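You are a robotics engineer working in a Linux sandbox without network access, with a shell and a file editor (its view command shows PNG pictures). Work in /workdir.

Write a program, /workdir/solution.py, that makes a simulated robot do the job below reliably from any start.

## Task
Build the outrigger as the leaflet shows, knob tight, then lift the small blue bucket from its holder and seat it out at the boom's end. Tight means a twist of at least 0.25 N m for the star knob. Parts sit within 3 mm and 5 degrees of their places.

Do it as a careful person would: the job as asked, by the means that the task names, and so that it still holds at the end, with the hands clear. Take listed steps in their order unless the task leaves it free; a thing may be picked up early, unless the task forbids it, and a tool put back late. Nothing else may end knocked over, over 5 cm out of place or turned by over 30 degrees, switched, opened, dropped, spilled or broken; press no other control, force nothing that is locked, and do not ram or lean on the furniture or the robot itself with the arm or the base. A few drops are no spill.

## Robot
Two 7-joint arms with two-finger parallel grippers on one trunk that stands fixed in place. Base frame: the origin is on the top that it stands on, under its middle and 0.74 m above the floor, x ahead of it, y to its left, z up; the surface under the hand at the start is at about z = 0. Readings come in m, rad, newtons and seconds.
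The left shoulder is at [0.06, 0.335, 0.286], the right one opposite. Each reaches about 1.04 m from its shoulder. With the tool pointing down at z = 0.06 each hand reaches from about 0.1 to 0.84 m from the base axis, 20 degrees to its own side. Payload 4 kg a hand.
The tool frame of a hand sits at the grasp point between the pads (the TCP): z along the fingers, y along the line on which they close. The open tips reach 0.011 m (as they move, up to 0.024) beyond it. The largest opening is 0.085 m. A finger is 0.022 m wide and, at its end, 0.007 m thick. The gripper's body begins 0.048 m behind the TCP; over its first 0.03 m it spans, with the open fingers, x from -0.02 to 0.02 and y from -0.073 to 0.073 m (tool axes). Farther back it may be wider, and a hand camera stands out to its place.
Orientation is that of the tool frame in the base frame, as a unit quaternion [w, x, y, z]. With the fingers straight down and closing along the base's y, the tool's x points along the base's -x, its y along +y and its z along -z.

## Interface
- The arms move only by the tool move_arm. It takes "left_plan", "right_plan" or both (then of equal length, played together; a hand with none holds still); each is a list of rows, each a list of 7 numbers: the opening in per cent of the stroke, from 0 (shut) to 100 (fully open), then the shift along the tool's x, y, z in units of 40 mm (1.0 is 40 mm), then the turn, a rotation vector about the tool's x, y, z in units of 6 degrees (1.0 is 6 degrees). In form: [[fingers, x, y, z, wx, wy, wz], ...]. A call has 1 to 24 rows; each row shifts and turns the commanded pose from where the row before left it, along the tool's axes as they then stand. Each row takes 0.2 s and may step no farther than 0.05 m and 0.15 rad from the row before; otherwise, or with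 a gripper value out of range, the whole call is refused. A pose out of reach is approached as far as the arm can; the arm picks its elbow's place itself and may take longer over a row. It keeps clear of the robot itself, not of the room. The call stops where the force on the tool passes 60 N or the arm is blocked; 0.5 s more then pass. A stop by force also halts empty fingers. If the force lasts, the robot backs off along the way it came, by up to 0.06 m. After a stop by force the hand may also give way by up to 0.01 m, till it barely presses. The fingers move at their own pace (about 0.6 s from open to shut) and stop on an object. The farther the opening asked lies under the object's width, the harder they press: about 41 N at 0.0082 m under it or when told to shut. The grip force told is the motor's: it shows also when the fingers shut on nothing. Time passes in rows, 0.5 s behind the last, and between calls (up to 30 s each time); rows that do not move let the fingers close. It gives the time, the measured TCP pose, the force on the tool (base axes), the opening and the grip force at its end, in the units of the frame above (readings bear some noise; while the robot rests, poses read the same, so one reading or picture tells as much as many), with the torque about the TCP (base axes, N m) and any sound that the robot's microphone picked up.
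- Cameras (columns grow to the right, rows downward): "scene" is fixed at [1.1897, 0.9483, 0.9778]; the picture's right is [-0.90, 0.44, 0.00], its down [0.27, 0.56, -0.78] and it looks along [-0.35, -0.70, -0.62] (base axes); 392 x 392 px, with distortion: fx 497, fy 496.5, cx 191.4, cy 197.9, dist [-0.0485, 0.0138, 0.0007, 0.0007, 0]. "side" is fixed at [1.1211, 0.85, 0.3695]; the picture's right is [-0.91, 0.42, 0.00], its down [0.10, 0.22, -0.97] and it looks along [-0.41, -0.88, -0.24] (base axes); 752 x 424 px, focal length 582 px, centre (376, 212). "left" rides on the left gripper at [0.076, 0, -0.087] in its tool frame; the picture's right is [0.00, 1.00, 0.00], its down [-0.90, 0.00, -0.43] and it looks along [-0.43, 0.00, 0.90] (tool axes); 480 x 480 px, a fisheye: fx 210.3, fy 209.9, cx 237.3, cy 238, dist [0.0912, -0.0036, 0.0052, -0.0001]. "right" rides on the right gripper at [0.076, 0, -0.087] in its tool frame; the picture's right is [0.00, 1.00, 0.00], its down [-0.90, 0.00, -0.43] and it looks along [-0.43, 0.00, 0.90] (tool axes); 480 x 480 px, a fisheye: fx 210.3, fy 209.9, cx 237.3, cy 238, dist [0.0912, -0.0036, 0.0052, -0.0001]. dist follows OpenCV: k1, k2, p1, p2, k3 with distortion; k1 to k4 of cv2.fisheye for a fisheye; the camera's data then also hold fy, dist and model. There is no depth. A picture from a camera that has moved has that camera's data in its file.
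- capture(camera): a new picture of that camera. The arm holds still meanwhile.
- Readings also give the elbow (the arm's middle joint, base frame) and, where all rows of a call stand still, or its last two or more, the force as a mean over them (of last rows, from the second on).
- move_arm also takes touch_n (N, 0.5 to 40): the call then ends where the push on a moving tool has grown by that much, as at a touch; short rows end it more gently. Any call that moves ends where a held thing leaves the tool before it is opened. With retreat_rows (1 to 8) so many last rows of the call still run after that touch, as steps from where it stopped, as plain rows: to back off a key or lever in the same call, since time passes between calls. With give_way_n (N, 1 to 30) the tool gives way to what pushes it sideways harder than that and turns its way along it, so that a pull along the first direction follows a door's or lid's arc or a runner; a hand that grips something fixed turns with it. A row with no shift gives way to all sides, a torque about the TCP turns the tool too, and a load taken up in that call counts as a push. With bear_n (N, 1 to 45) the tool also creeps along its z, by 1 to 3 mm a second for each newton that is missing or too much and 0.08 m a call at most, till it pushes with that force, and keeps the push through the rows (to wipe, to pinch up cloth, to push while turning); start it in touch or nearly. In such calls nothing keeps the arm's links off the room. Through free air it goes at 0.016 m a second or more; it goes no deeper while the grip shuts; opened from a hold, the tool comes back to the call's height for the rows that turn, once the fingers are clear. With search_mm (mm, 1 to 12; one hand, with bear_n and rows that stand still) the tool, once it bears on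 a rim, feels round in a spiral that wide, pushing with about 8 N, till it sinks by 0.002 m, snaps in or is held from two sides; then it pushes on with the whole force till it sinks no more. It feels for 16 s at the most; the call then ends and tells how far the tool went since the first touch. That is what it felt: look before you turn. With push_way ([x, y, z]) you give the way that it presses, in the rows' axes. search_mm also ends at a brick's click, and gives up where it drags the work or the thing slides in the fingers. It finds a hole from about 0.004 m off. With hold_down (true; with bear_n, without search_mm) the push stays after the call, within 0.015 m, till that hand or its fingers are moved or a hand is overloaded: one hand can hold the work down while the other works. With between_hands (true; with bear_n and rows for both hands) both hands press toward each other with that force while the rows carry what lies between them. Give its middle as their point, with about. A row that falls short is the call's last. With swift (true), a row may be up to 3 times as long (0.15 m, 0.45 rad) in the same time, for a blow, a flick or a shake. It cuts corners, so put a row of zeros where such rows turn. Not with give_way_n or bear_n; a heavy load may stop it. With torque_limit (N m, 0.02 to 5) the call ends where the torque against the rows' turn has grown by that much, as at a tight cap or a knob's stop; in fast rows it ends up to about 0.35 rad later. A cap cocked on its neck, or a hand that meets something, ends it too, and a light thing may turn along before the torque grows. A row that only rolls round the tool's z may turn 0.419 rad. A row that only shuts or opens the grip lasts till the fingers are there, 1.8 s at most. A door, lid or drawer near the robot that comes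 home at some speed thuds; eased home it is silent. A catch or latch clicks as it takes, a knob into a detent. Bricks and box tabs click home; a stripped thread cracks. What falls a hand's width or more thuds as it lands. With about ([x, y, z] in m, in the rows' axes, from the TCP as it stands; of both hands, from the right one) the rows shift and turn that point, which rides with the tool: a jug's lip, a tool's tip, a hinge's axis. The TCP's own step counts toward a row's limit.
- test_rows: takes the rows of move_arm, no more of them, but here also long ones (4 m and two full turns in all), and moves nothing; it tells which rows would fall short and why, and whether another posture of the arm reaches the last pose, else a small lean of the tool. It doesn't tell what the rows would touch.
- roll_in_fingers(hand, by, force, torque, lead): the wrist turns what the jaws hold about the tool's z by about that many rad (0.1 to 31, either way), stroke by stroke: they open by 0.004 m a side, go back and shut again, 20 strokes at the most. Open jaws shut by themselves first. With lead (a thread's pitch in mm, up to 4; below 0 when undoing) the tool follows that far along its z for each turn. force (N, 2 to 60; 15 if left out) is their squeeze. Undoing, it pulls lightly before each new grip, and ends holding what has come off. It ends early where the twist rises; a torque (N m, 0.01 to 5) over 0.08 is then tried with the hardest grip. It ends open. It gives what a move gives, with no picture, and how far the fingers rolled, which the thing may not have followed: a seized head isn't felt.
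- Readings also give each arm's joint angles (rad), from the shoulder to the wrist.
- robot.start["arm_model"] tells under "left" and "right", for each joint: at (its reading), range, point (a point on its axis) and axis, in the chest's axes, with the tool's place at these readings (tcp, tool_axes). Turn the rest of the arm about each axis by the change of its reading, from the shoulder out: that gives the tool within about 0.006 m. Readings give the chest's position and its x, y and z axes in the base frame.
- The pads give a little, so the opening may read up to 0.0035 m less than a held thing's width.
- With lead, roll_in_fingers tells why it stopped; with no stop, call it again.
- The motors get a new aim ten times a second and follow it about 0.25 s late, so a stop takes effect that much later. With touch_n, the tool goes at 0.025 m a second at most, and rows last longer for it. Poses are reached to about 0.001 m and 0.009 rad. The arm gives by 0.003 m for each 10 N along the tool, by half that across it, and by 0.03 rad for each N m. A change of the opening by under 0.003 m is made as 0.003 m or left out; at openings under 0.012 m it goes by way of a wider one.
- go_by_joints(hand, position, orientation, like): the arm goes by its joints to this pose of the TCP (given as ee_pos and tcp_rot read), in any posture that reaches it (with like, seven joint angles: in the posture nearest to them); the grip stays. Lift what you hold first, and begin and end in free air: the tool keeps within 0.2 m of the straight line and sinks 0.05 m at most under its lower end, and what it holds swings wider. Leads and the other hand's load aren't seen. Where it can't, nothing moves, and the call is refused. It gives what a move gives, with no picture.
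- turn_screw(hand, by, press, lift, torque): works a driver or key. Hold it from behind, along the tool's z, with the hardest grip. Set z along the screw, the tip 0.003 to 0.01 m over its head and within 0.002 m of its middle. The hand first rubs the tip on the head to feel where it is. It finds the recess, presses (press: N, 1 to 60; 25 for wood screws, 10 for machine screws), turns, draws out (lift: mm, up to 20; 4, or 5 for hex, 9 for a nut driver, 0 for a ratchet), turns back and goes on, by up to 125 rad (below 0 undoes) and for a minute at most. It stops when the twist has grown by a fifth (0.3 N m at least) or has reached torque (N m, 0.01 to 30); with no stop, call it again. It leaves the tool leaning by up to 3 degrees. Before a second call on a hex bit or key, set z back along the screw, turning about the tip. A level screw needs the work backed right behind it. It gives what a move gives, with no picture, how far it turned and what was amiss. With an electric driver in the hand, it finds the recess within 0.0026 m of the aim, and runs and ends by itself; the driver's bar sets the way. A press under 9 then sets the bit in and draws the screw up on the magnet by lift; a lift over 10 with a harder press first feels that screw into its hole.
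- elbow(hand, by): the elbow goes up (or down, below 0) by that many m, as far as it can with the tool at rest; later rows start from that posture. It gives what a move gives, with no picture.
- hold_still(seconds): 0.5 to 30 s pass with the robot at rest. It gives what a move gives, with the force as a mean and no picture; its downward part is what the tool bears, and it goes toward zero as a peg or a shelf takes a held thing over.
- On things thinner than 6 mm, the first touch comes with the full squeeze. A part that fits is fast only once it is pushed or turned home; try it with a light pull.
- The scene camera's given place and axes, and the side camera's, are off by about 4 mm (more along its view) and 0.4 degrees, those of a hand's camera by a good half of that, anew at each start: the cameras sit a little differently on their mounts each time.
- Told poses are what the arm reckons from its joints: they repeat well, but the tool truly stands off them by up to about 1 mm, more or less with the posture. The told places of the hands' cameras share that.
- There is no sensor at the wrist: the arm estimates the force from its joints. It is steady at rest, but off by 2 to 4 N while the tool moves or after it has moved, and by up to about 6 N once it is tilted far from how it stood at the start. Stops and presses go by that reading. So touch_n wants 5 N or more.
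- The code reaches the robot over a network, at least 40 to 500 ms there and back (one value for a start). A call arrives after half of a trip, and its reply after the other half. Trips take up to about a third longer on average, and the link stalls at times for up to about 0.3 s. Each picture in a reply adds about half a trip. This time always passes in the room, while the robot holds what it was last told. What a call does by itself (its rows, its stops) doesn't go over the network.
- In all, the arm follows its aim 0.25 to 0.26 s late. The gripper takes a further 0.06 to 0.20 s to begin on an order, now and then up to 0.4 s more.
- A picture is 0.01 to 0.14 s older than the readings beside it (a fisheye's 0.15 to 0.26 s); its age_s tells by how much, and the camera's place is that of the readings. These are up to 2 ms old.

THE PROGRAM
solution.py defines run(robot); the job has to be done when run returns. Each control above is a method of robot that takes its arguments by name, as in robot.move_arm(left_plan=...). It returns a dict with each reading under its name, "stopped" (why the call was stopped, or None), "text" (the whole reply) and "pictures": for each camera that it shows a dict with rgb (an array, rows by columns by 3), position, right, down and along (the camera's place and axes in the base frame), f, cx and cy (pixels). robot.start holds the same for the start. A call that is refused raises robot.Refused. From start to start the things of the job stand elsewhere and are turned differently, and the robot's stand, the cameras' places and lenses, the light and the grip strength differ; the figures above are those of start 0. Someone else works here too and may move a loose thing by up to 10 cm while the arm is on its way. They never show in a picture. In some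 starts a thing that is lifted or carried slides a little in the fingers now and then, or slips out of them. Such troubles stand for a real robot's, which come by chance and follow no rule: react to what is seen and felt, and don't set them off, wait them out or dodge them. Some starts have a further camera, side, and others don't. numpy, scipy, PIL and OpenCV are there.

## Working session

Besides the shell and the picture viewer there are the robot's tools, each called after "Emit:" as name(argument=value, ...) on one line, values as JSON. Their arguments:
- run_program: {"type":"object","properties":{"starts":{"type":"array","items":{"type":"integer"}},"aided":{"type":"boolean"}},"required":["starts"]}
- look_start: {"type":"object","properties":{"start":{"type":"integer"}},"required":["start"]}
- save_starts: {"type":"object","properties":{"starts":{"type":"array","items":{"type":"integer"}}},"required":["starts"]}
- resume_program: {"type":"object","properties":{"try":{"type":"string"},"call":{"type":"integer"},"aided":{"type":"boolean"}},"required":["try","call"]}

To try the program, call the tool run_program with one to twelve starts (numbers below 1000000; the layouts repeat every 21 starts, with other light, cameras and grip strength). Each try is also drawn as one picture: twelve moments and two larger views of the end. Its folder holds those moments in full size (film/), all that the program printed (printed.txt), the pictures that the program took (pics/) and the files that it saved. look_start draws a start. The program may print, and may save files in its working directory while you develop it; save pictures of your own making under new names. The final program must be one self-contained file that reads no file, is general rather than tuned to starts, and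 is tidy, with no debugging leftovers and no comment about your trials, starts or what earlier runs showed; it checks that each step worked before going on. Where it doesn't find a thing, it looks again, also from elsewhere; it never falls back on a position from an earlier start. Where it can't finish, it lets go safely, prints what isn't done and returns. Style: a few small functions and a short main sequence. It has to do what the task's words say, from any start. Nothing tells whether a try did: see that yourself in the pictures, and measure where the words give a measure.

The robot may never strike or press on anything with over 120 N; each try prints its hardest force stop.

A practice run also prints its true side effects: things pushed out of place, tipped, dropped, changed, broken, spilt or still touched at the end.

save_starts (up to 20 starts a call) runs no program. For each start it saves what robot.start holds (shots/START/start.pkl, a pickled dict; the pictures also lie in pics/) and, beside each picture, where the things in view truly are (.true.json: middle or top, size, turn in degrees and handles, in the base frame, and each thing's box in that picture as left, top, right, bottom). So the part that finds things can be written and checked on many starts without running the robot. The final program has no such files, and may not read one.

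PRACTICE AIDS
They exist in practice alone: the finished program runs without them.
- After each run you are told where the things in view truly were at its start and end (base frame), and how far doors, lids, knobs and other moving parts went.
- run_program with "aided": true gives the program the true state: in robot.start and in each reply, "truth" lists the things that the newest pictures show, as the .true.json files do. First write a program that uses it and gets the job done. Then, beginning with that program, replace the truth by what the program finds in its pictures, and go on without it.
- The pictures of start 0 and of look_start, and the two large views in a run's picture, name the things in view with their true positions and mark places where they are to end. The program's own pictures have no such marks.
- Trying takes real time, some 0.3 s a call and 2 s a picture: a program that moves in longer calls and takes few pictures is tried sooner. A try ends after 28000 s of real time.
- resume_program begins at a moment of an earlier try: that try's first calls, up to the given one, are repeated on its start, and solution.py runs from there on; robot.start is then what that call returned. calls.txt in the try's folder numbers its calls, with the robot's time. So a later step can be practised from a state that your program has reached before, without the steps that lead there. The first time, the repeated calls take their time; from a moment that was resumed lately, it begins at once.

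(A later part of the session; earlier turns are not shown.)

```bash
cd /workdir && cat src/e_arm.py src/f_plan.py
```

```text
# ---------------------------------------------------------------- arms

UPPER, FORE, HAND, REACH, STROKE = 0.421, 0.314, 0.3095, 0.722, 0.085
ROW = np.r_[[0.04] * 3, [np.radians(6)] * 3]


def stepped(waypoints, to_pose, pace=1.0):
    """Poses a row apart that lead through waypoints, starting and ending gently."""
    fine = np.vstack([np.linspace(a, b, 12) for a, b in zip(waypoints, waypoints[1:])])
    steps = difference(to_pose(fine[:-1]), to_pose(fine[1:]))
    way = np.r_[0, np.cumsum(np.maximum(length(steps[:, :3]) / 0.035, length(steps[:, 3:]) / 0.11) / pace + 1e-9)]
    speeds = np.minimum(np.arange(1, np.ceil(way[-1]) + 3), 3)
    marks = np.cumsum(np.minimum(speeds, speeds[::-1]))
    return list(to_pose(np.transpose([np.interp(marks * way[-1] / marks[-1], way, column) for column in fine.T])))


class Arm:
    """One arm: its readings, the pose that it was last told (aim), and what it holds."""

    def __init__(self, robot, side):
        self.robot, self.side, self.opening, self.load, self.shunned = robot, side, 100, None, []
        model = robot.start["arm_model"][side]
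        self.shoulder = np.array([*model["point"][0][:2], robot.start["chest position"][2]])
        self.winding = np.sign(model["axis"][0][2])
        self.mount = camera_mount(robot.start["pictures"][side])
        self.read(robot.start)

    def read(self, reply):
        self.tool = self.aim = frame(*reply[self.side + "_ee_pos"])
        self.tool[:3, :3] = Rotation.from_quat(np.roll(reply[self.side + "_tcp_rot"], -1)).as_matrix()
        self.width, self.elbow, self.joints = (reply[f"{self.side}_{key}"] for key in ("gripper_width", "elbow", "joint angles"))
        self.stopped = reply["stopped"] or ""
        if self.load:
            self.load.pose = self.tool @ self.held

    def play(self, poses, **how):
        """Moves through poses and comes to rest, unless the robot stops on the way."""
        poses = poses + [poses[-1]] * 3
        for part in np.array_split(poses, -(-len(poses) // 24)):
            rows = [[self.opening, *(difference(a, b) / ROW).tolist()] for a, b in zip([self.aim, *part], part)]
            self.read(self.robot.move_arm(**{self.side + "_plan": rows}, **how))
            miss = difference(self.tool, part[-1])
            if self.stopped or "bear_n" in how:
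                return
            if "touch_n" in how or length(miss[:3]) < 0.001 and length(miss[3:]) < 0.0045:
                self.aim = part[-1]
            elif length(miss[:3]) > 0.008 or length(miss[3:]) > 0.03:
                raise Trouble(f"the {self.side} arm fell short")

    def slide(self, target, pace=0.4, **how):
        """Moves straight to a pose."""
        start = self.aim
        self.play(stepped([np.zeros(6), difference(start, target)], lambda step: start @ nudge(step), pace), **how)

    def grip(self, opening):
        self.opening = opening
        self.play([self.aim])

    def posture(self, pose):
        """A pose as the wrist's bearing and distance from the shoulder, the height, and the tool's twist and lean."""
        out = pose[:3, 3] - HAND * pose[:3, 2] - self.shoulder
        angles = Rotation.from_matrix((frame(yaw=-heading(out)) @ pose @ DOWN)[:3, :3]).as_euler("ZYX", degrees=True)
        return np.array([heading(out), length(out[:2]), pose[2, 3], *angles])

    def posture_now(self):
        posture = self.posture(self.aim)
        posture[3] += 360 * round((self.winding * np.degrees(self.joints[6]) - posture[3]) / 360)
        return posture

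    def pose(self, posture):
        bearing, radius, z, twist, pitch, roll = np.transpose(posture)
        pose = frame(*self.shoulder, bearing) @ frame(radius, 0, 0, twist, pitch, roll + 180) @ frame(z=HAND)
        pose[..., 2, 3] = z
        return pose

    def above(self, pose, rise):
        """The pose raised, with the wrist drawn in as far as that needs."""
        posture = self.posture(raised(pose, rise))
        height = self.links(pose)[2][2] + rise - self.shoulder[2]
        posture[1] = min(posture[1], np.sqrt(max((REACH - 0.001) ** 2 - height ** 2, 0)))
        return self.pose(posture)

    def links(self, pose):
        """Shoulder, raised elbow and wrist for a pose of the tool, or for a stack of them."""
        wrist = pose[..., :3, 3] - HAND * pose[..., :3, 2]
        span, way = length(wrist - self.shoulder)[..., None], unit(wrist - self.shoulder)
        along = np.minimum((span ** 2 + UPPER ** 2 - FORE ** 2) / (2 * span), UPPER)
        rise = np.sqrt(np.maximum(UPPER ** 2 - along ** 2, 0)) * unit(UP - way * way[..., 2:])
        return self.shoulder, self.shoulder + along * way + rise, wrist

    def reaches(self, pose):
        shoulder, elbow, wrist = self.links(pose)
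        span, straight = length(wrist - shoulder), np.sum(unit(wrist - elbow) * pose[..., :3, 2], -1)
        return (0.28 < span) & (span < REACH) & (length((wrist - shoulder)[..., :2]) > 0.2) & (straight > -0.35)

    def strain(self, pose):
        """How awkward poses are: stretched, folded, crowded, twisted, leaning, with a straight wrist, or tried in vain."""
        shoulder, elbow, wrist = self.links(pose)
        out, span = wrist - shoulder, length(wrist - shoulder)
        twist, outward = (heading(pose[..., :3, 0]) - heading(out) + 180) % 360 - 180, heading(out) * np.sign(shoulder[1])
        bend = np.sum(np.cross(unit(wrist - elbow), pose[..., :3, 2]) * unit(np.cross(UP, out)), -1)
        crowding = 0.21 - length((wrist - shoulder * (1, -1, 1))[..., :2])
        failures = sum((apart(pose, other) < 0.02) & (np.sum(pose[..., :3, :3] * other[:3, :3], (-1, -2)) > 2.9) for other in self.shunned)
        cost = (40 * np.max([span - 0.69, 0.35 - span, crowding, 0 * span], 0) + (twist / 150) ** 4 + 2 * (1 + pose[..., 2, 2])
                + 8 * np.maximum(0.3 - bend, 0) + 0.6 * failures)
        possible = self.reaches(pose) & (pose[..., 2, 2] < -0.3) & (abs(twist) <= 150) & (-100 < outward) & (outward < 150)
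        return np.where(possible, cost, np.inf)[()]

    def bulk(self, pose):
        """Balls (x, y, z, radius) that fill the arm's links, the hand's body and its camera."""
        shoulder, elbow, wrist = self.links(pose)
        links = np.vstack([np.linspace(shoulder, elbow, 8)[3:], np.linspace(elbow, wrist, 6)[1:]])
        hand = apply(pose, np.array([(0, 0, -z) for z in (0.125, 0.155, 0.185, 0.22, 0.26)] + [(0.072, 0, -0.1)]))
        return np.c_[np.vstack([links, hand]), [0.065] * 10 + [0.044] * 5 + [0.033]]

    def mirrored(self):
        """Whether the arm reaches backward over its shoulder, which leaves its first joint little room."""
        return abs(self.winding * np.degrees(self.joints[0]) - self.posture(self.tool)[0]) > 80

    def face_forward(self):
        bearing, _, _, twist, _, _ = self.winding * np.radians(self.posture_now())
        orientation = np.roll(Rotation.from_matrix(self.tool[:3, :3]).as_quat(), 1)
        self.read(self.robot.go_by_joints(hand=self.side, position=self.tool[:3, 3].tolist(), orientation=orientation.tolist(),
                                          like=[bearing, 0.4, 0, 1.4, 0, 1.3, twist]))

    def raise_elbow(self):
        if self.elbow[2] < self.links(self.tool)[1][2] - 0.03:
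            self.read(self.robot.elbow(hand=self.side, by=0.25))

    def look(self, picture=None):
        """What the hand's camera sees past the gripper."""
        picture = picture or self.robot.capture(camera=self.side)["pictures"][self.side]
        return View(picture, self.tool @ self.mount).behind([apply(self.tool, piece) for piece in gripper_pieces(self.width)])
# ---------------------------------------------------------------- keeping clear

HEIGHTS = (0, 0.08, 0.11, 0.14, 0.17, 0.21, 0.26, 0.29, 0.32, 0.36, 0.41, 0.46)
# A detour: the share of the sweep at which it turns, and the wrist's distance from the shoulder there.
DETOURS = list(itertools.product((0.5, 0.25, 0.75, 0, 1), (None, 0.55, 0.48, 0.62, 0.69, 0.41, 0.33)))
# Ways to travel, the best first: room at the ends, least height, berth round the bucket, pace, detours.
Care = collections.namedtuple("Care", "room floor berth pace detours")
CARES = [Care(0.02, 0.1, 0.11, 1.0, DETOURS[:1]), Care(0.012, 0.1, 0.11, 0.6, DETOURS),
         Care(0.003, 0.045, 0.095, 0.4, DETOURS), Care(0.003, 0.045, 0.0, 0.4, DETOURS)]
# Where an idle hand may wait: the wrist's distance from the shoulder and the tool's height.
RESTS = [(0.36, 0.34), (0.42, 0.46), (0.55, 0.38)]


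class Obstacles:
    def __init__(self, things):
        self.solids = np.vstack([thing.shape.solids for thing in things])
        self.frames = inv(np.array([thing.pose for thing in things for _ in thing.shape.solids]))

    def distances(self, points):
        return gaps(np.swapaxes(apply(self.frames, points), 0, 1), self.solids).min(1)

    def clearance(self, arm, pose, points):
        """The least gap round the arm at this pose, and round points that ride with its tool."""
        balls = arm.bulk(pose)
        return min((self.distances(balls[:, :3]) - balls[:, 3]).min(), self.distances(apply(pose, points)).min())


@functools.cache
def finger_points(width):
    return np.vstack(gripper_pieces(width))


def arm_as_thing(arm):
    balls = np.vstack([arm.bulk(arm.tool), [*arm.tool[:3, 3] - 0.04 * arm.tool[:3, 2], 0.07]])
    return Thing("arm", np.eye(4), Shape([post(x, y, r, z - r, z + r) for x, y, z, r in balls]))


def route(arm, target, obstacles, lowest=0.0, mouth=None):
    """The lowest way up, across and down to a pose that keeps the arm and its load clear of things.

    The load goes round the bucket's mouth if it can: what fell in there could not be fetched out."""
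    points = finger_points(max(arm.width, arm.opening * STROKE / 100))
    load = apply(arm.held, arm.load.shape.skin) if arm.load else np.zeros((0, 3))
    points, ends, start, goal = np.vstack([points, load]), (arm.aim, target), arm.posture_now(), arm.posture(target)
    spare = [max(obstacles.clearance(arm, end, points) - 0.003, -1e-6) for end in ends]

    def passes(pose, care):
        need = min(0.02, *[care.room + length((pose - end)[:2, 3]) / 10 for end in ends])
        return (arm.reaches(pose) and apply(pose, points)[:, 2].min() > care.floor
                and (mouth is None or (length(apply(pose, load)[:, :2] - mouth) > care.berth).all())
                and obstacles.clearance(arm, pose, points) > need)

    for care, height in itertools.product(CARES, HEIGHTS):
        first, last = (arm.posture(arm.above(end, max(0, max(height, lowest) - end[2, 3]))) for end in ends)
        first[3] = start[3]
        if all(obstacles.clearance(arm, pose, points) > min(room, care.room)
               for leg, room in zip(([start, first], [last, goal]), spare) for pose in stepped(leg, arm.pose)):
            for share, radius in care.detours:
                via = first + share * (last - first)
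                via[1] = radius or via[1]
                if all(passes(pose, care) for pose in stepped([first, via, last], arm.pose)[1:]):
                    return stepped([start, first, via, last, goal], arm.pose, min(care.pace, 0.7 if arm.load else 1.0))
    raise Trouble(f"there is no clear way for the {arm.side} arm")


def separation(a, b):
    return (length(a[:, None, :3] - b[:, :3]) - a[:, 3:] - b[:, 3]).min()


def make_way(arm, swept, obstacles):
    """Takes an idle arm out of the space that the other one is about to sweep; tells whether it could."""
    if separation(arm.bulk(arm.tool), swept) > 0.1 and arm.tool[2, 3] > 0.28:
        return True
    bearings = np.sign(arm.shoulder[1]) * np.arange(-75, 136, 15)
    rests = [arm.pose((bearing, radius, z, 0, 0, 0)) for bearing in bearings for radius, z in RESTS]
    rests = [rest for rest in rests if min(separation(arm.bulk(rest), swept), obstacles.clearance(arm, rest, finger_points(STROKE))) > 0.03]
    for rest in sorted(rests, key=lambda pose: apart(pose, arm.tool) / 20 - min(separation(arm.bulk(pose), swept), 0.2))[:10]:
        with contextlib.suppress(Trouble):
            arm.play(route(arm, rest, obstacles, 0.32))
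            return not arm.stopped
    return False


# ---------------------------------------------------------------- choosing a grasp

WIDTHS = {"riser": 0.036, "boom": 0.034, "knob": 0.04, "cross": 0.024, "sleeve": 0.0158, "bucket": 0.0087}
SYMMETRY = {"riser": 2, "boom": 1, "knob": 72, "cross": 4, "sleeve": 36, "bucket": 1}
# How far the line of closing may slope on a flat part (degrees): as a rule, and at need.
ROLLS = {"riser": (9, 13), "boom": (9, 13), "cross": (0, 8), "knob": (0, 4)}
# Where the finger tips go on each part (the camera is on the side of x), and how little that is liked.
HOLDS = {"riser": [(frame(x, 0, 0.007), 15 * abs(x)) for x in (0, -0.025, 0.025, -0.05, 0.05)],
         "boom": [(frame(x, 0, 0.0015, yaw), 50 * abs(x - 0.003) + (yaw == 0) / 2)
                  for x in (0.003, -0.007, 0.013, -0.017, 0.023) for yaw in (180, 0)],
         "knob": [(frame(z=0.004), 0)],
         "cross": [(frame(0.045, 0, 0.003, yaw), (yaw == 0) * 1.5) for yaw in (180, 0)],
         "sleeve": [(frame(z=0.038), 0)],
         "bucket": [(frame(yaw=turn) @ frame(0, 0.072, 0.107, roll=-8.5) @ frame(yaw=yaw), abs(turn) / 150)
                    for turn in (-60, -40, -20, 0, 20, 40, 60, 160, 180, -160) for yaw in (0, 180)]}
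# Where a fallen part can be pinched (the jaws close along y), how wide it is there, and how little that is liked.
PINCHES = {"riser": [(frame(x, 0, 0.016, roll=roll), span, 20 * abs(x))
                     for x in (0, -0.025, 0.025, -0.05, 0.05) for roll, span in ((0, 0.036), (90, 0.032))],
           "boom": [(frame(x, 0, 0.006, roll=roll), span, 20 * abs(x))
                    for x in (0.003, -0.007, 0.013, -0.017, 0.023, -0.032, 0.038) for roll, span in ((0, 0.034), (90, 0.012))],
           "knob": [(turn @ frame(z=0.01), 0.04, 0) for turn in turns(24)[:12]],
           "cross": [(turn @ frame(0.045, 0, 0.007, roll=roll), span, 0) for turn in turns(4) for roll, span in ((0, 0.024), (90, 0.014))],
           "sleeve": [(turn @ frame(z=0.043), 0.0158, 0) for turn in turns(24)[:12]] + [(frame(z=0.029, roll=90), 0.058, 3)],
           "bucket": [(turn @ frame(0, 0.073, 0.118, roll=-8.5), 0.0087, 0) for turn in turns(24)]}
# Where the hands may meet to pass a part.
MEETINGS = np.array([frame(x, y, z, yaw) for x in (0.3, 0.42, 0.54) for y in (-0.3, -0.15, 0, 0.15, 0.3) for z in (0.18, 0.28, 0.38)
                     for yaw in range(-150, -29, 20)])
Grasp = collections.namedtuple("Grasp", "pose cost span wide")
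Plan = collections.namedtuple("Plan", "cost arm thing grasp pick place held then", defaults=[None])


def grasp_at(hold, span, lean=0, roll=0, cost=0.0, margin=0.018):
    """The grasp whose lowest finger tip is level with a hold, the tool leaning away from its camera."""
    pose = frame(roll=roll) @ frame(pitch=-lean) @ DOWN @ frame(z=-0.015)
    return Grasp(hold @ raised(pose, -apply(pose, finger_points(span))[:, 2].min()), cost, span, span + margin + 0.016 * (span < 0.01))


def pinches(thing, leans, fine):
    """The ways to take a fallen part by a pair of its sides, with the hand clear of the rest of it."""
    least = min(abs((thing.pose @ place)[2, 1]) for place, _, _ in PINCHES[thing.name])
    rolls = (0, -12, 12) if fine and thing.name in ("riser", "boom") else (0,)
    depths = (0.009, 0.0045, -0.003) if thing.name == "riser" else (0.009, 0.0045)
    for (place, span, cost), side, lean, roll, depth in itertools.product(PINCHES[thing.name], turns(2), leans, rolls, depths):
        x, y, z = (thing.pose @ place)[2, :3]
        if abs(y) < least + 0.3:
            hold = place @ frame(pitch=np.degrees(np.arctan2(x, z))) @ side @ frame(z=-depth)
            grasp = grasp_at(hold, span, lean, roll, cost + 60 * (0.009 - depth) + abs(roll) / 6, 0.012 if fine and not roll else 0.018)
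            free = abs(grasp.pose[:3, 2] @ place[:3, 0]) < 0.8 or thing.name in ("knob", "sleeve")
            if free and (grasp.pose[2, 2] < 0 or thing.name != "bucket"):
                yield grasp


def grasps(thing, fine):
    """The ways to hold a part, in coarse or fine steps, with the tool's pose in the part's frame."""
    span, leans = WIDTHS[thing.name], range(-25, 66, 5) if fine else (0, 10, 20, 30, 40, 50, -15)
    if thing.tumbled:
        return list(pinches(thing, leans, fine))
    if thing.lies():
        across = [grasp_at(inv(LYING) @ frame(x, 0, 0.0012, 180), span, lean, roll, 40 * (0.014 - x) + abs(roll) / 12)
                  for x in (0.014, 0, -0.014) for lean in (leans if fine else (0, 15, 35, 45, 55)) for roll in (0, -12, 12)]
        return across + [grasp_at(inv(LYING) @ frame(0, y, 0.0012, 90), 0.058, lean, cost=2)
                         for y in (0, -0.006, 0.006) for lean in leans if fine]
    most = ROLLS.get(thing.name, (0, 0))[fine]
    return [grasp_at(hold, span, lean, roll, cost + abs(roll) / 2.5 + abs(lean) / 40)
            for hold, cost in HOLDS[thing.name] for lean in leans for roll in {0, *range(-most, most + 1, 2)}]


def lift_for(thing):
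    """How far a part has to go straight up to be free of what it stands on."""
    return 0.06 if thing.pose[2, 3] > 0.009 else 0.02


def strains(arm, poses, rise):
    return np.maximum(arm.strain(poses), arm.strain(raised(poses, rise)))


def best_pose(arm, poses, costs, rise, grasp, obstacles, limit=np.inf):
    """(Cost, pose) for the cheapest of the poses where the opened hand has room to come and go, if one is under the limit."""
    best, points = (limit, None), finger_points(grasp.wide)
    for k in np.argsort(costs):
        if costs[k] >= best[0]:
            break
        if (apply(poses[k], points)[:, 2].min() > 0.001 and (arm.bulk(poses[k]) @ (0, 0, 1, -1)).min() > 0
                and obstacles.clearance(arm, poses[k], points) > 0.0005):
            room = min(obstacles.clearance(arm, backed(poses[k], z), points) for z in (0.008, 0.03, rise))
            if room > 0.003:
                best = min(best, (costs[k] + 120 * max(0.016 - room, 0), poses[k]), key=lambda option: option[0])
    return best


def plan_move(arms, thing, seats, entry, obstacles, fine=False):
    """The arm and the grasp that best take a part to one of its (pose, cost) seats, or None."""
    aspects = inv(LYING) @ turns(2) @ LYING if thing.lies() else turns(1 if thing.tumbled else SYMMETRY[thing.name])
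    ways, lift, (seats_at, dislikes) = grasps(thing, fine), lift_for(thing), map(np.array, zip(*seats))
    picks, best, least = thing.pose @ aspects @ np.array([[grasp.pose] for grasp in ways]), None, np.inf
    options = [(costs + grasp.cost, arm, grasp, poses) for arm in arms for costs, grasp, poses in zip(strains(arm, picks, lift), ways, picks)]
    for costs, arm, grasp, poses in sorted(options, key=lambda option: option[0].min()):
        if costs.min() >= least - 0.4:
            break
        extras = dislikes + strains(arm, seats_at @ grasp.pose, entry)
        cost, pick = best_pose(arm, poses, costs + extras.min(), max(lift, 0.05), grasp, obstacles, least)
        if pick is not None:
            cost, place = best_pose(arm, seats_at @ grasp.pose, cost + extras - extras.min(), entry + 0.03, grasp, obstacles, least)
        if cost < least:
            best, least = Plan(cost, arm, thing, grasp, pick, place, inv(grasp.pose) if thing.lies() else inv(pick) @ thing.pose), cost
    return best if best or fine else plan_move(arms, thing, seats, entry, obstacles, True)


# ---------------------------------------------------------------- turning a part over

def hands_apart(give, take):
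    """Whether two hands can have hold of one part at once, and each open and draw back."""
    pieces = [np.vstack(pair) for pair in zip(gripper_pieces(give.grasp.span), gripper_pieces(give.grasp.wide))]
    solids = np.array([[*(piece.max(0) + piece.min(0)) / 2, *np.ptp(piece, axis=0) / 2, 0] for piece in pieces])
    points = np.vstack([finger_points(take.grasp.span), finger_points(take.grasp.wide)])
    return all(gaps(apply(frame(z=a) @ give.held @ inv(take.held) @ frame(z=-b), points)[:, None], solids).min() > 0.004
               for a, b in ((0, 0), (0.012, 0), (0, 0.012)))


def meeting(give, take, obstacles):
    """The best pose in the air for a part between two hands that lean alike, or None."""
    left, right = (inv(plan.held)[:3] for plan in sorted((give, take), key=lambda plan: plan.arm.side))
    across, up, axes = unit(left[:, 2] - right[:, 2]), -unit(left[:, 2] + right[:, 2]), np.eye(4)
    axes[:3] = np.c_[across, np.cross(up, across), up, (left + right)[:, 3] / 2]

    def tools(pose):
        return [(plan.arm, pose @ inv(plan.held) @ frame(z=-back)) for plan in (give, take) for back in (0, 0.11)]

    costs = sum(arm.strain(tool) for arm, tool in tools(MEETINGS @ inv(axes))) + 4 * apart(MEETINGS, take.place)
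    for pose in MEETINGS[costs.argsort()[:np.sum(costs < 15)]] @ inv(axes):
        skin = apply(pose, give.thing.shape.skin)
        if (skin[:, 2].min() > 0.11 and obstacles.distances(skin).min() > 0.04
                and all(obstacles.clearance(arm, tool, finger_points(STROKE)) > 0.03 for arm, tool in tools(pose))):
            return pose
    return None


def plan_handover(arms, thing, seats, obstacles):
    """A plan for one hand to hold a fallen part up, and then for the other to stand it on a seat; or None."""
    def feasible(part, places, rise):
        poses, dislikes = map(np.array, zip(*places))
        for arm, grasp in itertools.product(arms, grasps(part, False)):
            if part.tumbled or abs(grasp.pose[2, 1]) < 0.01:
                cost, pose = best_pose(arm, poses @ grasp.pose, dislikes + strains(arm, poses @ grasp.pose, rise), 0.05, grasp, obstacles)
                if cost < np.inf:
                    yield Plan(cost + grasp.cost / 2, arm, part, grasp, pose, pose, inv(grasp.pose))

    gives = list(feasible(thing, [(thing.pose, 0)], lift_for(thing)))
    takes = [take._replace(held=take.held @ turn) for take in feasible(Thing(thing.name, np.eye(4)), seats, 0.01)
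             for turn in turns(min(SYMMETRY[thing.name], 12))]
    pairs = [(give.cost + take.cost + 5 * (1 - give.held[2, :3] @ take.held[2, :3]), give, take) for give in gives for take in takes
             if give.arm is not take.arm and -0.6 < give.held[2, :3] @ take.held[2, :3] < 0.5]
    ordered = (pair for pair in sorted(pairs, key=lambda pair: pair[0]) if hands_apart(*pair[1:]))
    for _, give, take in itertools.islice(ordered, 60):
        pose = meeting(give, take, obstacles)
        if pose is not None:
            return give._replace(place=pose @ inv(give.held), then=take._replace(pick=pose @ inv(take.held)))
    return None
```

```bash
cd /workdir && cat src/g_bench.py src/h_job.py
```

```text
# ---------------------------------------------------------------- the bench

# Places to look down from, in the plate's frame: a first round, then one from elsewhere and lower.
STATIONS = [[(-0.22, -0.08, 0.32), (0.04, -0.1, 0.32), (0.28, -0.06, 0.32), (0.48, 0.0, 0.32), (0.15, 0.14, 0.32)],
            [(-0.25, 0.15, 0.32), (-0.1, -0.2, 0.2), (0.16, -0.2, 0.2), (0.45, -0.2, 0.2), (0.4, 0.2, 0.32), (0.2, 0.05, 0.24)]]
# Out of bounds, in the plate's frame: the wall behind it, what lies beyond the table's edge, and all that is far off.
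LIMITS = Shape([block(-0.6, 0, 0.3, 3, 0, 1.2), block(0, -1.27, 3, 2, -0.1, 0), block(0, 1.5, 3, 2, -0.1, 0)])
TABLE = polygon([(-0.45, -0.27), (0.7, -0.27), (0.7, 0.5), (-0.45, 0.5)], 0, 0.02)
COUNTS = {"leaflet": 1, "bucket": 1, "strip": 1, "cross": 1, "knob": 1, "boom": 1, "riser": 1, "sleeve": 4}


class Bench:
    """Both arms, and what is known of the things on the table."""

    def __init__(self, robot):
        self.robot, self.things, self.earlier, self.views = robot, [], [], []
        self.arms = [Arm(robot, side) for side in ("left", "right")]
        columns = [post(*arm.shoulder[:2], 0.055, 0, 0.35) for arm in self.arms]
        self.fixtures = [Thing("trunk", np.eye(4), Shape(columns + [post(0, 0, 0.06, 0, 0.14), post(0, 0, 0.025, 0, 1.0)]))]

    def named(self, name, seated=None):
        return [thing for thing in self.things if thing.name == name and seated in (None, thing.seated)]

    def other(self, arm):
        return self.arms[arm is self.arms[0]]

    def obstacles(self, *but, more=()):
        return Obstacles([thing for thing in self.fixtures + self.things if thing not in but] + list(more))

    def cross_to(self, arm, target, lowest=0.0):
        """Takes an arm to a pose, clear of the things; the other arm makes way or is gone round."""
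        idle, mouth = self.other(arm), next((thing.pose[:2, 3] for thing in self.named("bucket") if thing is not arm.load), None)
        path = route(arm, target, self.obstacles(arm.load), lowest, mouth)
        load = apply(arm.held, arm.load.shape.skin[::4]) if arm.load else np.zeros((0, 3))
        swept = np.vstack([np.vstack([arm.bulk(pose), np.insert(apply(pose, load), 3, 0, axis=1)]) for pose in path])
        if idle.load or not make_way(idle, swept, self.obstacles(more=[arm_as_thing(arm)])):
            path = route(arm, target, self.obstacles(arm.load, more=[arm_as_thing(idle)]), lowest, mouth)
        arm.play(path)
        if arm.stopped:
            raise Trouble(arm.stopped.split(";")[0].split(": ")[-1])

    def travel(self, arm, target, lowest=0.0):
        """Takes an arm to a pose in the posture that the plans count on: facing forward, the elbow high."""
        if arm.mirrored() and not arm.load:
            with contextlib.suppress(Trouble, self.robot.Refused):
                self.cross_to(arm, arm.above(arm.aim, 0.42 - arm.aim[2, 3]))
                arm.face_forward()
        self.cross_to(arm, target, lowest)
        arm.raise_elbow()

    def look_over(self, point):
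        """A picture, if one can be had, with a hand's camera over a point and its tool at that height."""
        obstacles, options = self.obstacles(), []
        for arm, twist, turn, z in itertools.product(self.arms, (0, -60, 60), (0, -15, 15), {point[2], max(point[2], 0.32)}):
            out = point[:2] - arm.shoulder[:2]
            pose = arm.above(arm.pose((heading(out) + turn, max(length(out) - 0.07, 0.33), z, twist, 0, 0)), 0)
            cost = length((pose @ arm.mount)[:2, 3] - point[:2]) + 0.02 * arm.strain(pose) + (z - point[2]) / 2
            if cost < np.inf and obstacles.clearance(arm, pose, finger_points(STROKE)) > 0.03:
                options.append((cost, arm, pose))
        for _, arm, pose in sorted(options, key=lambda option: option[0])[:6]:
            with contextlib.suppress(Trouble):
                self.travel(arm, pose, pose[2, 3])
                return [arm.look().behind(arm_as_thing(self.other(arm)).hulls())]
        return []

    def look_at(self, pose):
        return self.look_over(pose[:3, 3] + 0.19 * UP)

    def find_plate(self):
        """Finds the fixed plate, which sets the place of the work and its limits."""
        pictures, hands = self.robot.start["pictures"], [arm.side for arm in self.arms]
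        views = [arm.look(pictures[arm.side]) for arm in self.arms] + [View(pictures[key]) for key in pictures if key not in hands]
        for x, y in ((0.45, 0), (0.4, -0.3), (0.4, 0.3), (0.3, -0.5), (0.3, 0.5), (0, 0)):
            for score, self.plate in candidates(views, "plate", (0.4, 0), 0.85, self.fixtures):
                if score > 0.3:
                    turn_to_marks(views, self.plate, 2)
                    self.things, self.plate.seated = [self.plate], True
                    return self.fixtures.append(Thing("limits", self.plate.pose, LIMITS))
            views += self.look_over(np.array([x, y, 0.32])) if x else []
        raise Trouble("the plate was not found")

    def survey(self):
        """Looks over the table and finds anew all that is loose; looks again from elsewhere for what is missing."""
        self.views, self.earlier = [], list(self.things)
        for stations in STATIONS:
            for station in stations:
                self.views += self.look_over(apply(self.plate.pose, np.array(station)))
            self.sort_out(self.views)
            if all(len(self.named(name)) == count for name, count in COUNTS.items() if name != "strip"):
                return

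    def sort_out(self, views):
        """Finds the loose things in pictures, the large ones first, so that what they hide is left out."""
        self.things = [thing for thing in self.things if thing.seated or thing.name == "holder"]
        built = [hull for thing in self.things if thing.name in WIDTHS for hull in thing.hulls()]
        views = [view.behind(built) for view in views]
        if not built:
            self.plate.refit(views)
        for name, count in COUNTS.items():
            if len(self.named(name)) < count:
                self.find(views, name, count)
            for lost in self.earlier:
                if lost.name == name and name in WIDTHS and len(self.named(name)) < count and not self.stayed(lost, self.things):
                    self.things += self.inspect(lost, self.views)
            if name != "strip":
                views = [view.behind([hull for thing in self.named(name, False) for hull in thing.hulls()]) for view in views]

    @staticmethod
    def stayed(thing, others):
        return any(other.name == thing.name and not other.tumbled and apart(other.pose, thing.pose) < 0.006 for other in others)

    def find(self, views, name, count):
        """Adds the things of one kind that pictures show. A doubtful one has to pass a closer look.

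        A part that has moved may have turned over, which does not show from above."""
        for score, thing in candidates(views, name, apply(self.plate.pose, np.array([0.12, 0, 0])), 0.62, self.things + self.fixtures):
            if score < 0.16 or len(self.named(name)) == count:
                return
            if taken(thing.middle(), self.things + self.fixtures):
                continue
            if name in WIDTHS and name != "sleeve" and len(self.earlier) > 1 and not self.stayed(thing, self.earlier):
                self.things += self.inspect(thing, self.views)
            elif name in ("leaflet", "bucket") or score > 0.5 and not thing.lies() or thing.refit(self.look_at(thing.pose)) > 0.6:
                self.things.append(thing)
                if name == "bucket":
                    turn_to_marks(views + self.look_over(thing.pose[:3, 3] + 0.3 * UP), thing, 360)
                if name == "bucket" and thing.pose[2, 3] > 0.007:
                    self.things = [other for other in self.things if other.name != "holder"] + [Thing("holder", raised(thing.pose, -0.014))]

    def bare(self, views, name):
        """Pictures of the table top alone, less the leaflet and the known things that share a colour with a part."""
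        known = self.things + [thing for thing in self.earlier if not self.named(thing.name) and thing.name != name]
        alike = [other for other in LOOKS if other == "leaflet" or set(LOOKS[other][0].split()) & set(LOOKS[name][0].split())]
        hulls = [hull for thing in known if thing.name in alike for hull in thing.hulls()]
        return [view.within(apply(self.plate.pose, TABLE)).behind(hulls) for view in views]

    def inspect(self, thing, views=()):
        """Looks from three sides where a part is guessed to be, or where pictures show it near there; gives it, if so, as a list."""
        if views:
            views = sorted(views, key=lambda view: length(view.pose[:3, 3] - thing.middle()))[:3]
            share, thing = fallen(views, self.bare(views, thing.name), thing)
            if share < 0.4:
                return []
        x, y, z = thing.middle()
        height = max(0.13 + thing.shape.radius / 2, z + 0.12) + 0.1 * (thing.name == "bucket")
        close = [view for turn in turns(3) for view in self.look_over(apply(frame(x, y, height) @ turn, np.array([0.11, 0, 0])))]
        share, thing = fallen(close, self.bare(close, thing.name), thing) if len(close) > 1 else (0, thing)
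        if share > 0.55 and thing.name == "bucket":
            turn_to_marks(close, thing, 360)
        return [thing] if share > 0.55 and not taken(thing.middle(), self.named(thing.name)) else []

    def free_spots(self, thing, goal, reserved):
        """(Pose, cost) seats on bare table amid the known things, clear of them and of reserved room; the roomy and near first."""
        outline = cv2.convexHull(np.float32([other.pose[:2, 3] for other in self.things] + [arm.shoulder[:2] for arm in self.arms]))
        obstacles, spots = self.obstacles(thing, more=reserved), []
        foot = np.unique((thing.shape.skin * (100, 100, 0)).round(), axis=0) / 100
        for cell in grid(goal[:3, 3], 0.6)[::7, ::7].reshape(-1, 3):
            if cv2.pointPolygonTest(outline, tuple(cell[:2]), True) > 0.01 and obstacles.distances(cell[None]) > 0.02:
                poses, way = frame(*cell) @ turns(12), length(cell - goal[:3, 3]) + length(cell - thing.middle()) / 2
                rooms = obstacles.distances(apply(poses, foot).reshape(-1, 3)).reshape(12, -1).min(1)
                bare = evidence(self.views, apply(poses, foot), "table").min(1) > 0
                spots += [(pose, 3 * way + 50 * max(0.04 - room, 0)) for pose, room in zip(poses[bare], rooms[bare]) if room > 0.012]
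        spots.sort(key=lambda spot: spot[1])
        return [(pose, cost - spots[0][1]) for pose, cost in spots[:150]]
# ---------------------------------------------------------------- handling parts

# Each part in the leaflet's order: what it goes on, its seat there, and how far above that it enters.
Step = collections.namedtuple("Step", "name base seat entry")
STEPS = [Step("riser", "plate", frame(z=0.012), 0.067), Step("boom", "plate", frame(0.07, 0, 0.044), 0.035),
         Step("knob", "plate", frame(-0.045, 0, 0.0633), 0.016), Step("cross", "boom", frame(0.135, 0, 0.012), 0.013),
         *[Step("sleeve", "cross", frame(*pin), 0.034) for pin in PINS], Step("bucket", "cross", frame(z=0.014), 0.058)]
# How a part may have slid in the fingers, the least first, each with the share of its outline that is good enough.
SLIDES = [([frame()], 0.7)] + [([frame(x, 0, z, pitch=pitch) for x in (-0.006, 0, 0.006) for z in (0, 0.006, 0.012)
                                 for pitch in range(-most, most + 1, 5)], 0.5) for most in (10, 35)]


def still_held(arm):
    return abs(arm.width + 0.001 - arm.span) < 0.004


def measure_hold(bench, arm):
    """Sees how the load lies in the fingers; gives the picture with the load masked.

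    One picture tells little about depth, so a slide to the side has to fit clearly better than a sag."""
    if not still_held(arm):
        raise Trouble(f"the {arm.load.name} is not in the fingers")
    view = arm.look().behind([hull for thing in bench.named(arm.load.name) if thing is not arm.load for hull in thing.hulls()])
    small = arm.load.name in ("sleeve", "knob")
    spread = (0.002, 0.0002, 0.003, 0.003, 0.02, 0.003) if small else (0.002, 0.0005, 0.002, 0.03, 0.04, 0.01)
    pads = arm.tool @ frame(pitch=np.degrees(np.arctan2(-arm.tool[2, 0], -arm.tool[2, 2])))
    outline = Moved(arm.load.shape, inv(pads) @ arm.tool @ arm.held)
    sagged, share = fit([view], outline, pads, (0.0001, *spread[1:]))
    for slides, enough in SLIDES:
        slid, other_share = best_fit([view], outline, [pads @ slide for slide in slides], spread)
        if max(share, other_share) > enough:
            arm.load.pose = (slid if other_share > share + 0.07 else sagged) @ outline.pose
            arm.held = inv(arm.tool) @ arm.load.pose
            return view.behind(arm.load.hulls())
    raise Trouble(f"the {arm.load.name} lies askew in the fingers")


def hover(bench, arm, grasp, pose):
    """Brings a hand over a pose, opened for a grasp there."""
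    arm.span = grasp.span
    arm.opening = arm.wide = 100 * grasp.wide / STROKE
    bench.travel(arm, arm.above(backed(pose, 0.05), 0))


def reach_down(arm, pose):
    """Lowers the open fingers round a part."""
    arm.slide(backed(pose, 0.025))
    arm.slide(pose, touch_n=10)
    if apart(arm.tool, pose) > 0.003:
        raise Trouble("the fingers met something on their way down")


def pick_up(bench, plan):
    """Looks at a part from close by, grips it and lifts it."""
    arm, thing = plan.arm, plan.thing
    hover(bench, arm, plan.grasp, plan.pick)
    before = thing.pose
    if thing.refit([arm.look()]) < 0.45 or apart(before, thing.pose) > 0.012:
        raise Trouble(f"the {thing.name} is not where it was")
    reach_down(arm, thing.pose @ inv(before) @ plan.pick)
    arm.grip(0)
    arm.load, arm.held, arm.origin = thing, plan.held, arm.tool
    if not still_held(arm):
        raise Trouble(f"the fingers missed the {thing.name}")
    arm.slide(raised(arm.aim, lift_for(thing)))


def hand_over(bench, give, take):
    """Holds a part up and has the other hand take it."""
    giver, taker = give.arm, take.arm
    bench.travel(giver, give.place)
    if not still_held(giver):
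        raise Trouble(f"the {give.thing.name} is not in the fingers")
    hover(bench, taker, take.grasp, backed(take.pick @ frame(z=-0.11), -0.05))
    taker.slide(take.pick @ frame(z=-0.03))
    taker.slide(take.pick, touch_n=8)
    if apart(taker.tool, take.pick) < 0.004:
        taker.grip(0)
    leaver = giver if still_held(taker) else taker
    if leaver is giver:
        taker.load, taker.held, taker.origin = give.thing, inv(taker.tool) @ giver.tool @ giver.held, take.place
    leaver.load = None
    leaver.grip(leaver.wide)
    leaver.slide(leaver.aim @ frame(z=-0.11))
    if leaver is taker:
        raise Trouble(f"the {taker.side} hand could not take the {give.thing.name}")


def height_over(arm, seat):
    return (arm.tool @ arm.held)[2, 3] - seat[2, 3]


def lower_onto(arm, seat, entry, home):
    """Lowers the load to within home of its seat, feeling round for the hole at need; tells whether it can be let go."""
    arm.slide(raised(seat, entry + 0.006) @ inv(arm.held), touch_n=12)
    for searches in range(3, -1, -1):
        if height_over(arm, seat) > 0.001:
            arm.slide(raised(arm.aim, -height_over(arm, seat) - 0.001), touch_n=8)
        if height_over(arm, seat) < home or not still_held(arm):
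            return True
        if searches:
            arm.play([arm.aim], bear_n=8, search_mm=4, push_way=(-arm.tool[2, :3]).tolist())
    return False


def let_go(arm):
    """Opens the fingers and draws them up and clear."""
    arm.load = None
    arm.grip(arm.wide)
    arm.slide(backed(arm.aim, 0.025))
    arm.slide(arm.above(arm.aim, 0.03))


def settle(bench, boom):
    """Presses the boom down between its studs, on which it may have wedged, and sideways against both to square it."""
    middle = Thing("boom", boom.pose @ frame(-0.07, 0, 0.0045))
    plan = plan_move(bench.arms, middle, [(middle.pose, 0)], 0.02, bench.obstacles(boom))
    if plan:
        hover(bench, plan.arm, plan.grasp, plan.pick)
        reach_down(plan.arm, plan.pick)
        plan.arm.grip(0)
        plan.arm.slide(raised(plan.arm.aim, -0.0045), touch_n=10)
        plan.arm.slide(frame(*0.002 * boom.pose[:3, 1]) @ plan.arm.aim)
        let_go(plan.arm)
    return plan and plan.arm


def sits_on(views, thing, seat):
    """Whether pictures show a part on its seat; the part's pose is set to what they show."""
    thing.pose = seat
    return thing.refit(views, guesses=GUESSES["knob"] if thing.name == "knob" else turns(1)) > 0.6 and apart(thing.pose, seat) < 0.004


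def put_down(bench, plan, entry, base=None):
    """Takes the load to the planned place, which goes with its base or is on the table, and lets it go there.

    A sleeve that is on its pin slides home by itself; to press or pull on it would lever the cross off."""
    arm, thing, planned = plan.arm, plan.arm.load, plan.place @ plan.held
    home = 0.02 if not base else entry - 0.008 if thing.name == "sleeve" else 0.003
    bench.travel(arm, arm.above(planned @ inv(arm.held), entry + 0.025))
    for _ in range(3):
        view, seat, seen = measure_hold(bench, arm), planned, copy.copy(base)
        if base and seen.refit([view], (0.001, 0.001, *FLAT[2:5], 0.005)) > 0.45:
            seat = seen.pose @ inv(base.pose) @ planned
        if lower_onto(arm, seat, entry, home):
            let_go(arm)
            thing.pose = seat
            return
        arm.slide(raised(arm.aim, entry + 0.02 - height_over(arm, seat)))
    raise Trouble(f"the {thing.name} did not go onto its seat")


def carry(bench, plan, entry, base=None):
    """Takes a part to the planned place and sees it resting there."""
    thing, last = plan.thing, plan.then or plan
    plan.arm.shunned += [plan.pick, plan.place]
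    pick_up(bench, plan)
    measure_hold(bench, plan.arm)
    if plan.then:
        hand_over(bench, plan, plan.then)
    put_down(bench, last, entry, base)
    nearest = base and thing.name == "boom" and settle(bench, thing) or last.arm
    if thing.tumbled:
        bench.things.remove(thing)
        bench.things += bench.inspect(thing)
    elif not sits_on([nearest.look()], thing, thing.pose):
        raise Trouble(f"the {thing.name} is not on its seat")
    plan.arm.shunned.clear()


def set_aside(bench, thing, goal, crowded=()):
    """Puts a part on a free spot of the table, near a goal and far from crowded parts, and upright if that can be done."""
    reserved = footprints(bench, itertools.takewhile(lambda step: step.name != thing.name, STEPS))
    reserved += [Thing(part.name, part.pose, Shape(part.shape.solids + (0, 0, 0, 0, 0, 0.07, 0.07))) for part in crowded]
    spots, obstacles = bench.free_spots(thing, goal, reserved), bench.obstacles(thing)
    if not spots:
        return False
    plan = plan_move(bench.arms, thing, spots, 0.01, obstacles)
    if not plan and thing.tumbled:
        plan = plan_handover(bench.arms, thing, spots, obstacles)
    if not plan and thing.pose[2, 2] < 0.7:
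        plan = plan_move(bench.arms, thing, [(spot @ thing.attitude(), cost) for spot, cost in spots], 0.01, obstacles)
    if plan:
        carry(bench, plan, 0.01)
    return bool(plan)


# ---------------------------------------------------------------- the job

def seat_of(bench, step):
    """Where a part belongs, by its base as that was seen or as it is to stand."""
    bases = bench.named(step.base, seated=True)
    return (bases[0].pose if bases else seat_of(bench, next(other for other in STEPS if other.name == step.base))) @ step.seat


def footprints(bench, steps):
    """The parts of these steps on their seats, drawn out down to the table."""
    def drawn_out(step):
        solids = SHAPES[step.name].solids + (0, 0, -0.1, 0, 0, 0.1, 0)
        return Thing(step.name, seat_of(bench, step), Shape(solids))
    return [drawn_out(step) for step in steps]


def plan_step(bench, step):
    """The best plan to bring one of the loose parts of a step to its seat, or None."""
    seat, count = seat_of(bench, step), SYMMETRY[step.name]
    seats = [(seat @ turn, 0) for turn in turns(count)]
    if step.name == "bucket":
        seat[:3, :3] = bench.plate.pose[:3, :3]
        seats = [(seat @ turn, 3 * (k > 0)) for k, turn in enumerate(turns(8))]
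    plans = [plan_move(bench.arms, thing, seats, step.entry, bench.obstacles(thing))
             for thing in bench.named(step.name, False) if not thing.tumbled]
    return min(filter(None, plans), key=lambda plan: plan.cost, default=None)


def near(things, others, gap):
    """Those of the things that come within a gap of the others."""
    return [thing for thing in things if Obstacles(others).distances(np.vstack(thing.hulls())).min() < gap]


def fit_part(bench, step):
    """Clears a part's seat, then brings the part there, by way of the table if no one grasp will do well."""
    regrasp = step.name != "bucket"
    for _ in range(8):
        parts, seat = bench.named(step.name, seated=False), seat_of(bench, step)
        if not parts:
            raise Trouble(f"no {step.name} was found")
        loose = [thing for name in WIDTHS if name not in (step.name, "bucket") for thing in bench.named(name, seated=False)]
        if any(set_aside(bench, thing, thing.pose) for thing in near(loose, footprints(bench, [step]), 0.02)):
            continue
        plan = plan_step(bench, step)
        if plan and plan.cost > 3.5 and regrasp and set_aside(bench, plan.thing, seat):
            regrasp = False
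        elif plan:
            carry(bench, plan, step.entry, bench.named(step.base)[0])
            plan.thing.seated = True
            return plan.thing
        elif not (any(set_aside(bench, part, seat) for part in parts)
                  or any(set_aside(bench, thing, thing.pose, parts) for thing in near(loose, parts, 0.08))):
            break
    raise Trouble(f"there is no way to bring the {step.name} to its seat")


def twist_up(arm, by, torque):
    """Rolls the knob on in the fingers; tells whether its twist rose to the torque."""
    arm.read(arm.robot.roll_in_fingers(hand=arm.side, by=by, force=15, torque=torque, lead=1.25))
    return "rose to the torque" in arm.stopped and arm.width > 0.03


def tighten(bench, knob):
    """Turns the knob down its stud till it bears, then gives it a last, harder turn."""
    grasp = grasp_at(frame(z=0.003), WIDTHS["knob"])
    poses = [knob.pose @ turn @ grasp.pose for turn in turns(24)]
    for arm, pose in sorted(itertools.product(bench.arms, poses), key=lambda option: option[0].strain(option[1]))[:3]:
        with contextlib.suppress(Trouble):
            hover(bench, arm, grasp, pose)
            reach_down(arm, pose)
            tight = any(twist_up(arm, by, 0.3) and (twist_up(arm, 1, 0.5) or twist_up(arm, 1, 0.35)) for by in (15, 15, 15, 8))
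            arm.slide(raised(arm.aim, 0.06))
            if tight:
                knob.pose = raised(knob.pose, -0.0073)
                return
        free_hands(bench)
    raise Trouble("the knob did not come tight")


def free_hands(bench):
    """Sets a part that is still held back where it came from, and raises the open hands."""
    for arm in bench.arms:
        if arm.load and still_held(arm):
            with contextlib.suppress(Trouble):
                bench.travel(arm, arm.above(arm.origin, 0.06))
                arm.slide(raised(arm.origin, 0.02), touch_n=8)
            with contextlib.suppress(Trouble):
                arm.slide(raised(arm.aim, -apply(arm.tool @ arm.held, arm.load.shape.skin)[:, 2].min() - 0.005), touch_n=8)
        with contextlib.suppress(Trouble):
            if arm.opening == 0:
                let_go(arm)
            if arm.tool[2, 3] < 0.2:
                arm.slide(arm.above(arm.aim, 0.2 - arm.tool[2, 3]))


def do_step(bench, step):
    """Fits a part; after a mishap it frees the hands, looks at the seat and over the table, and tries again."""
    for attempts in range(5, -1, -1):
        try:
            return fit_part(bench, step)
        except Trouble as trouble:
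            if not attempts:
                raise
            print(f"Looking again: {trouble}.")
        free_hands(bench)
        part = Thing(step.name, seat_of(bench, step))
        part.seated = sits_on(bench.look_at(part.pose), part, part.pose)
        bench.things += [part] * int(part.seated)
        bench.survey()
        if part.seated:
            return part


def run(robot):
    bench, to_do = Bench(robot), list(STEPS)
    try:
        bench.find_plate()
        bench.survey()
        while to_do:
            part = do_step(bench, to_do[0])
            if part.name == "knob":
                tighten(bench, part)
            to_do.pop(0)
        print("The outrigger is built, the knob is tight and the bucket is seated.")
    except (Trouble, robot.Refused) as trouble:
        print(f"Stopped: {trouble}. Not done: {', '.join(step.name for step in to_do)}.")
    free_hands(bench)
```

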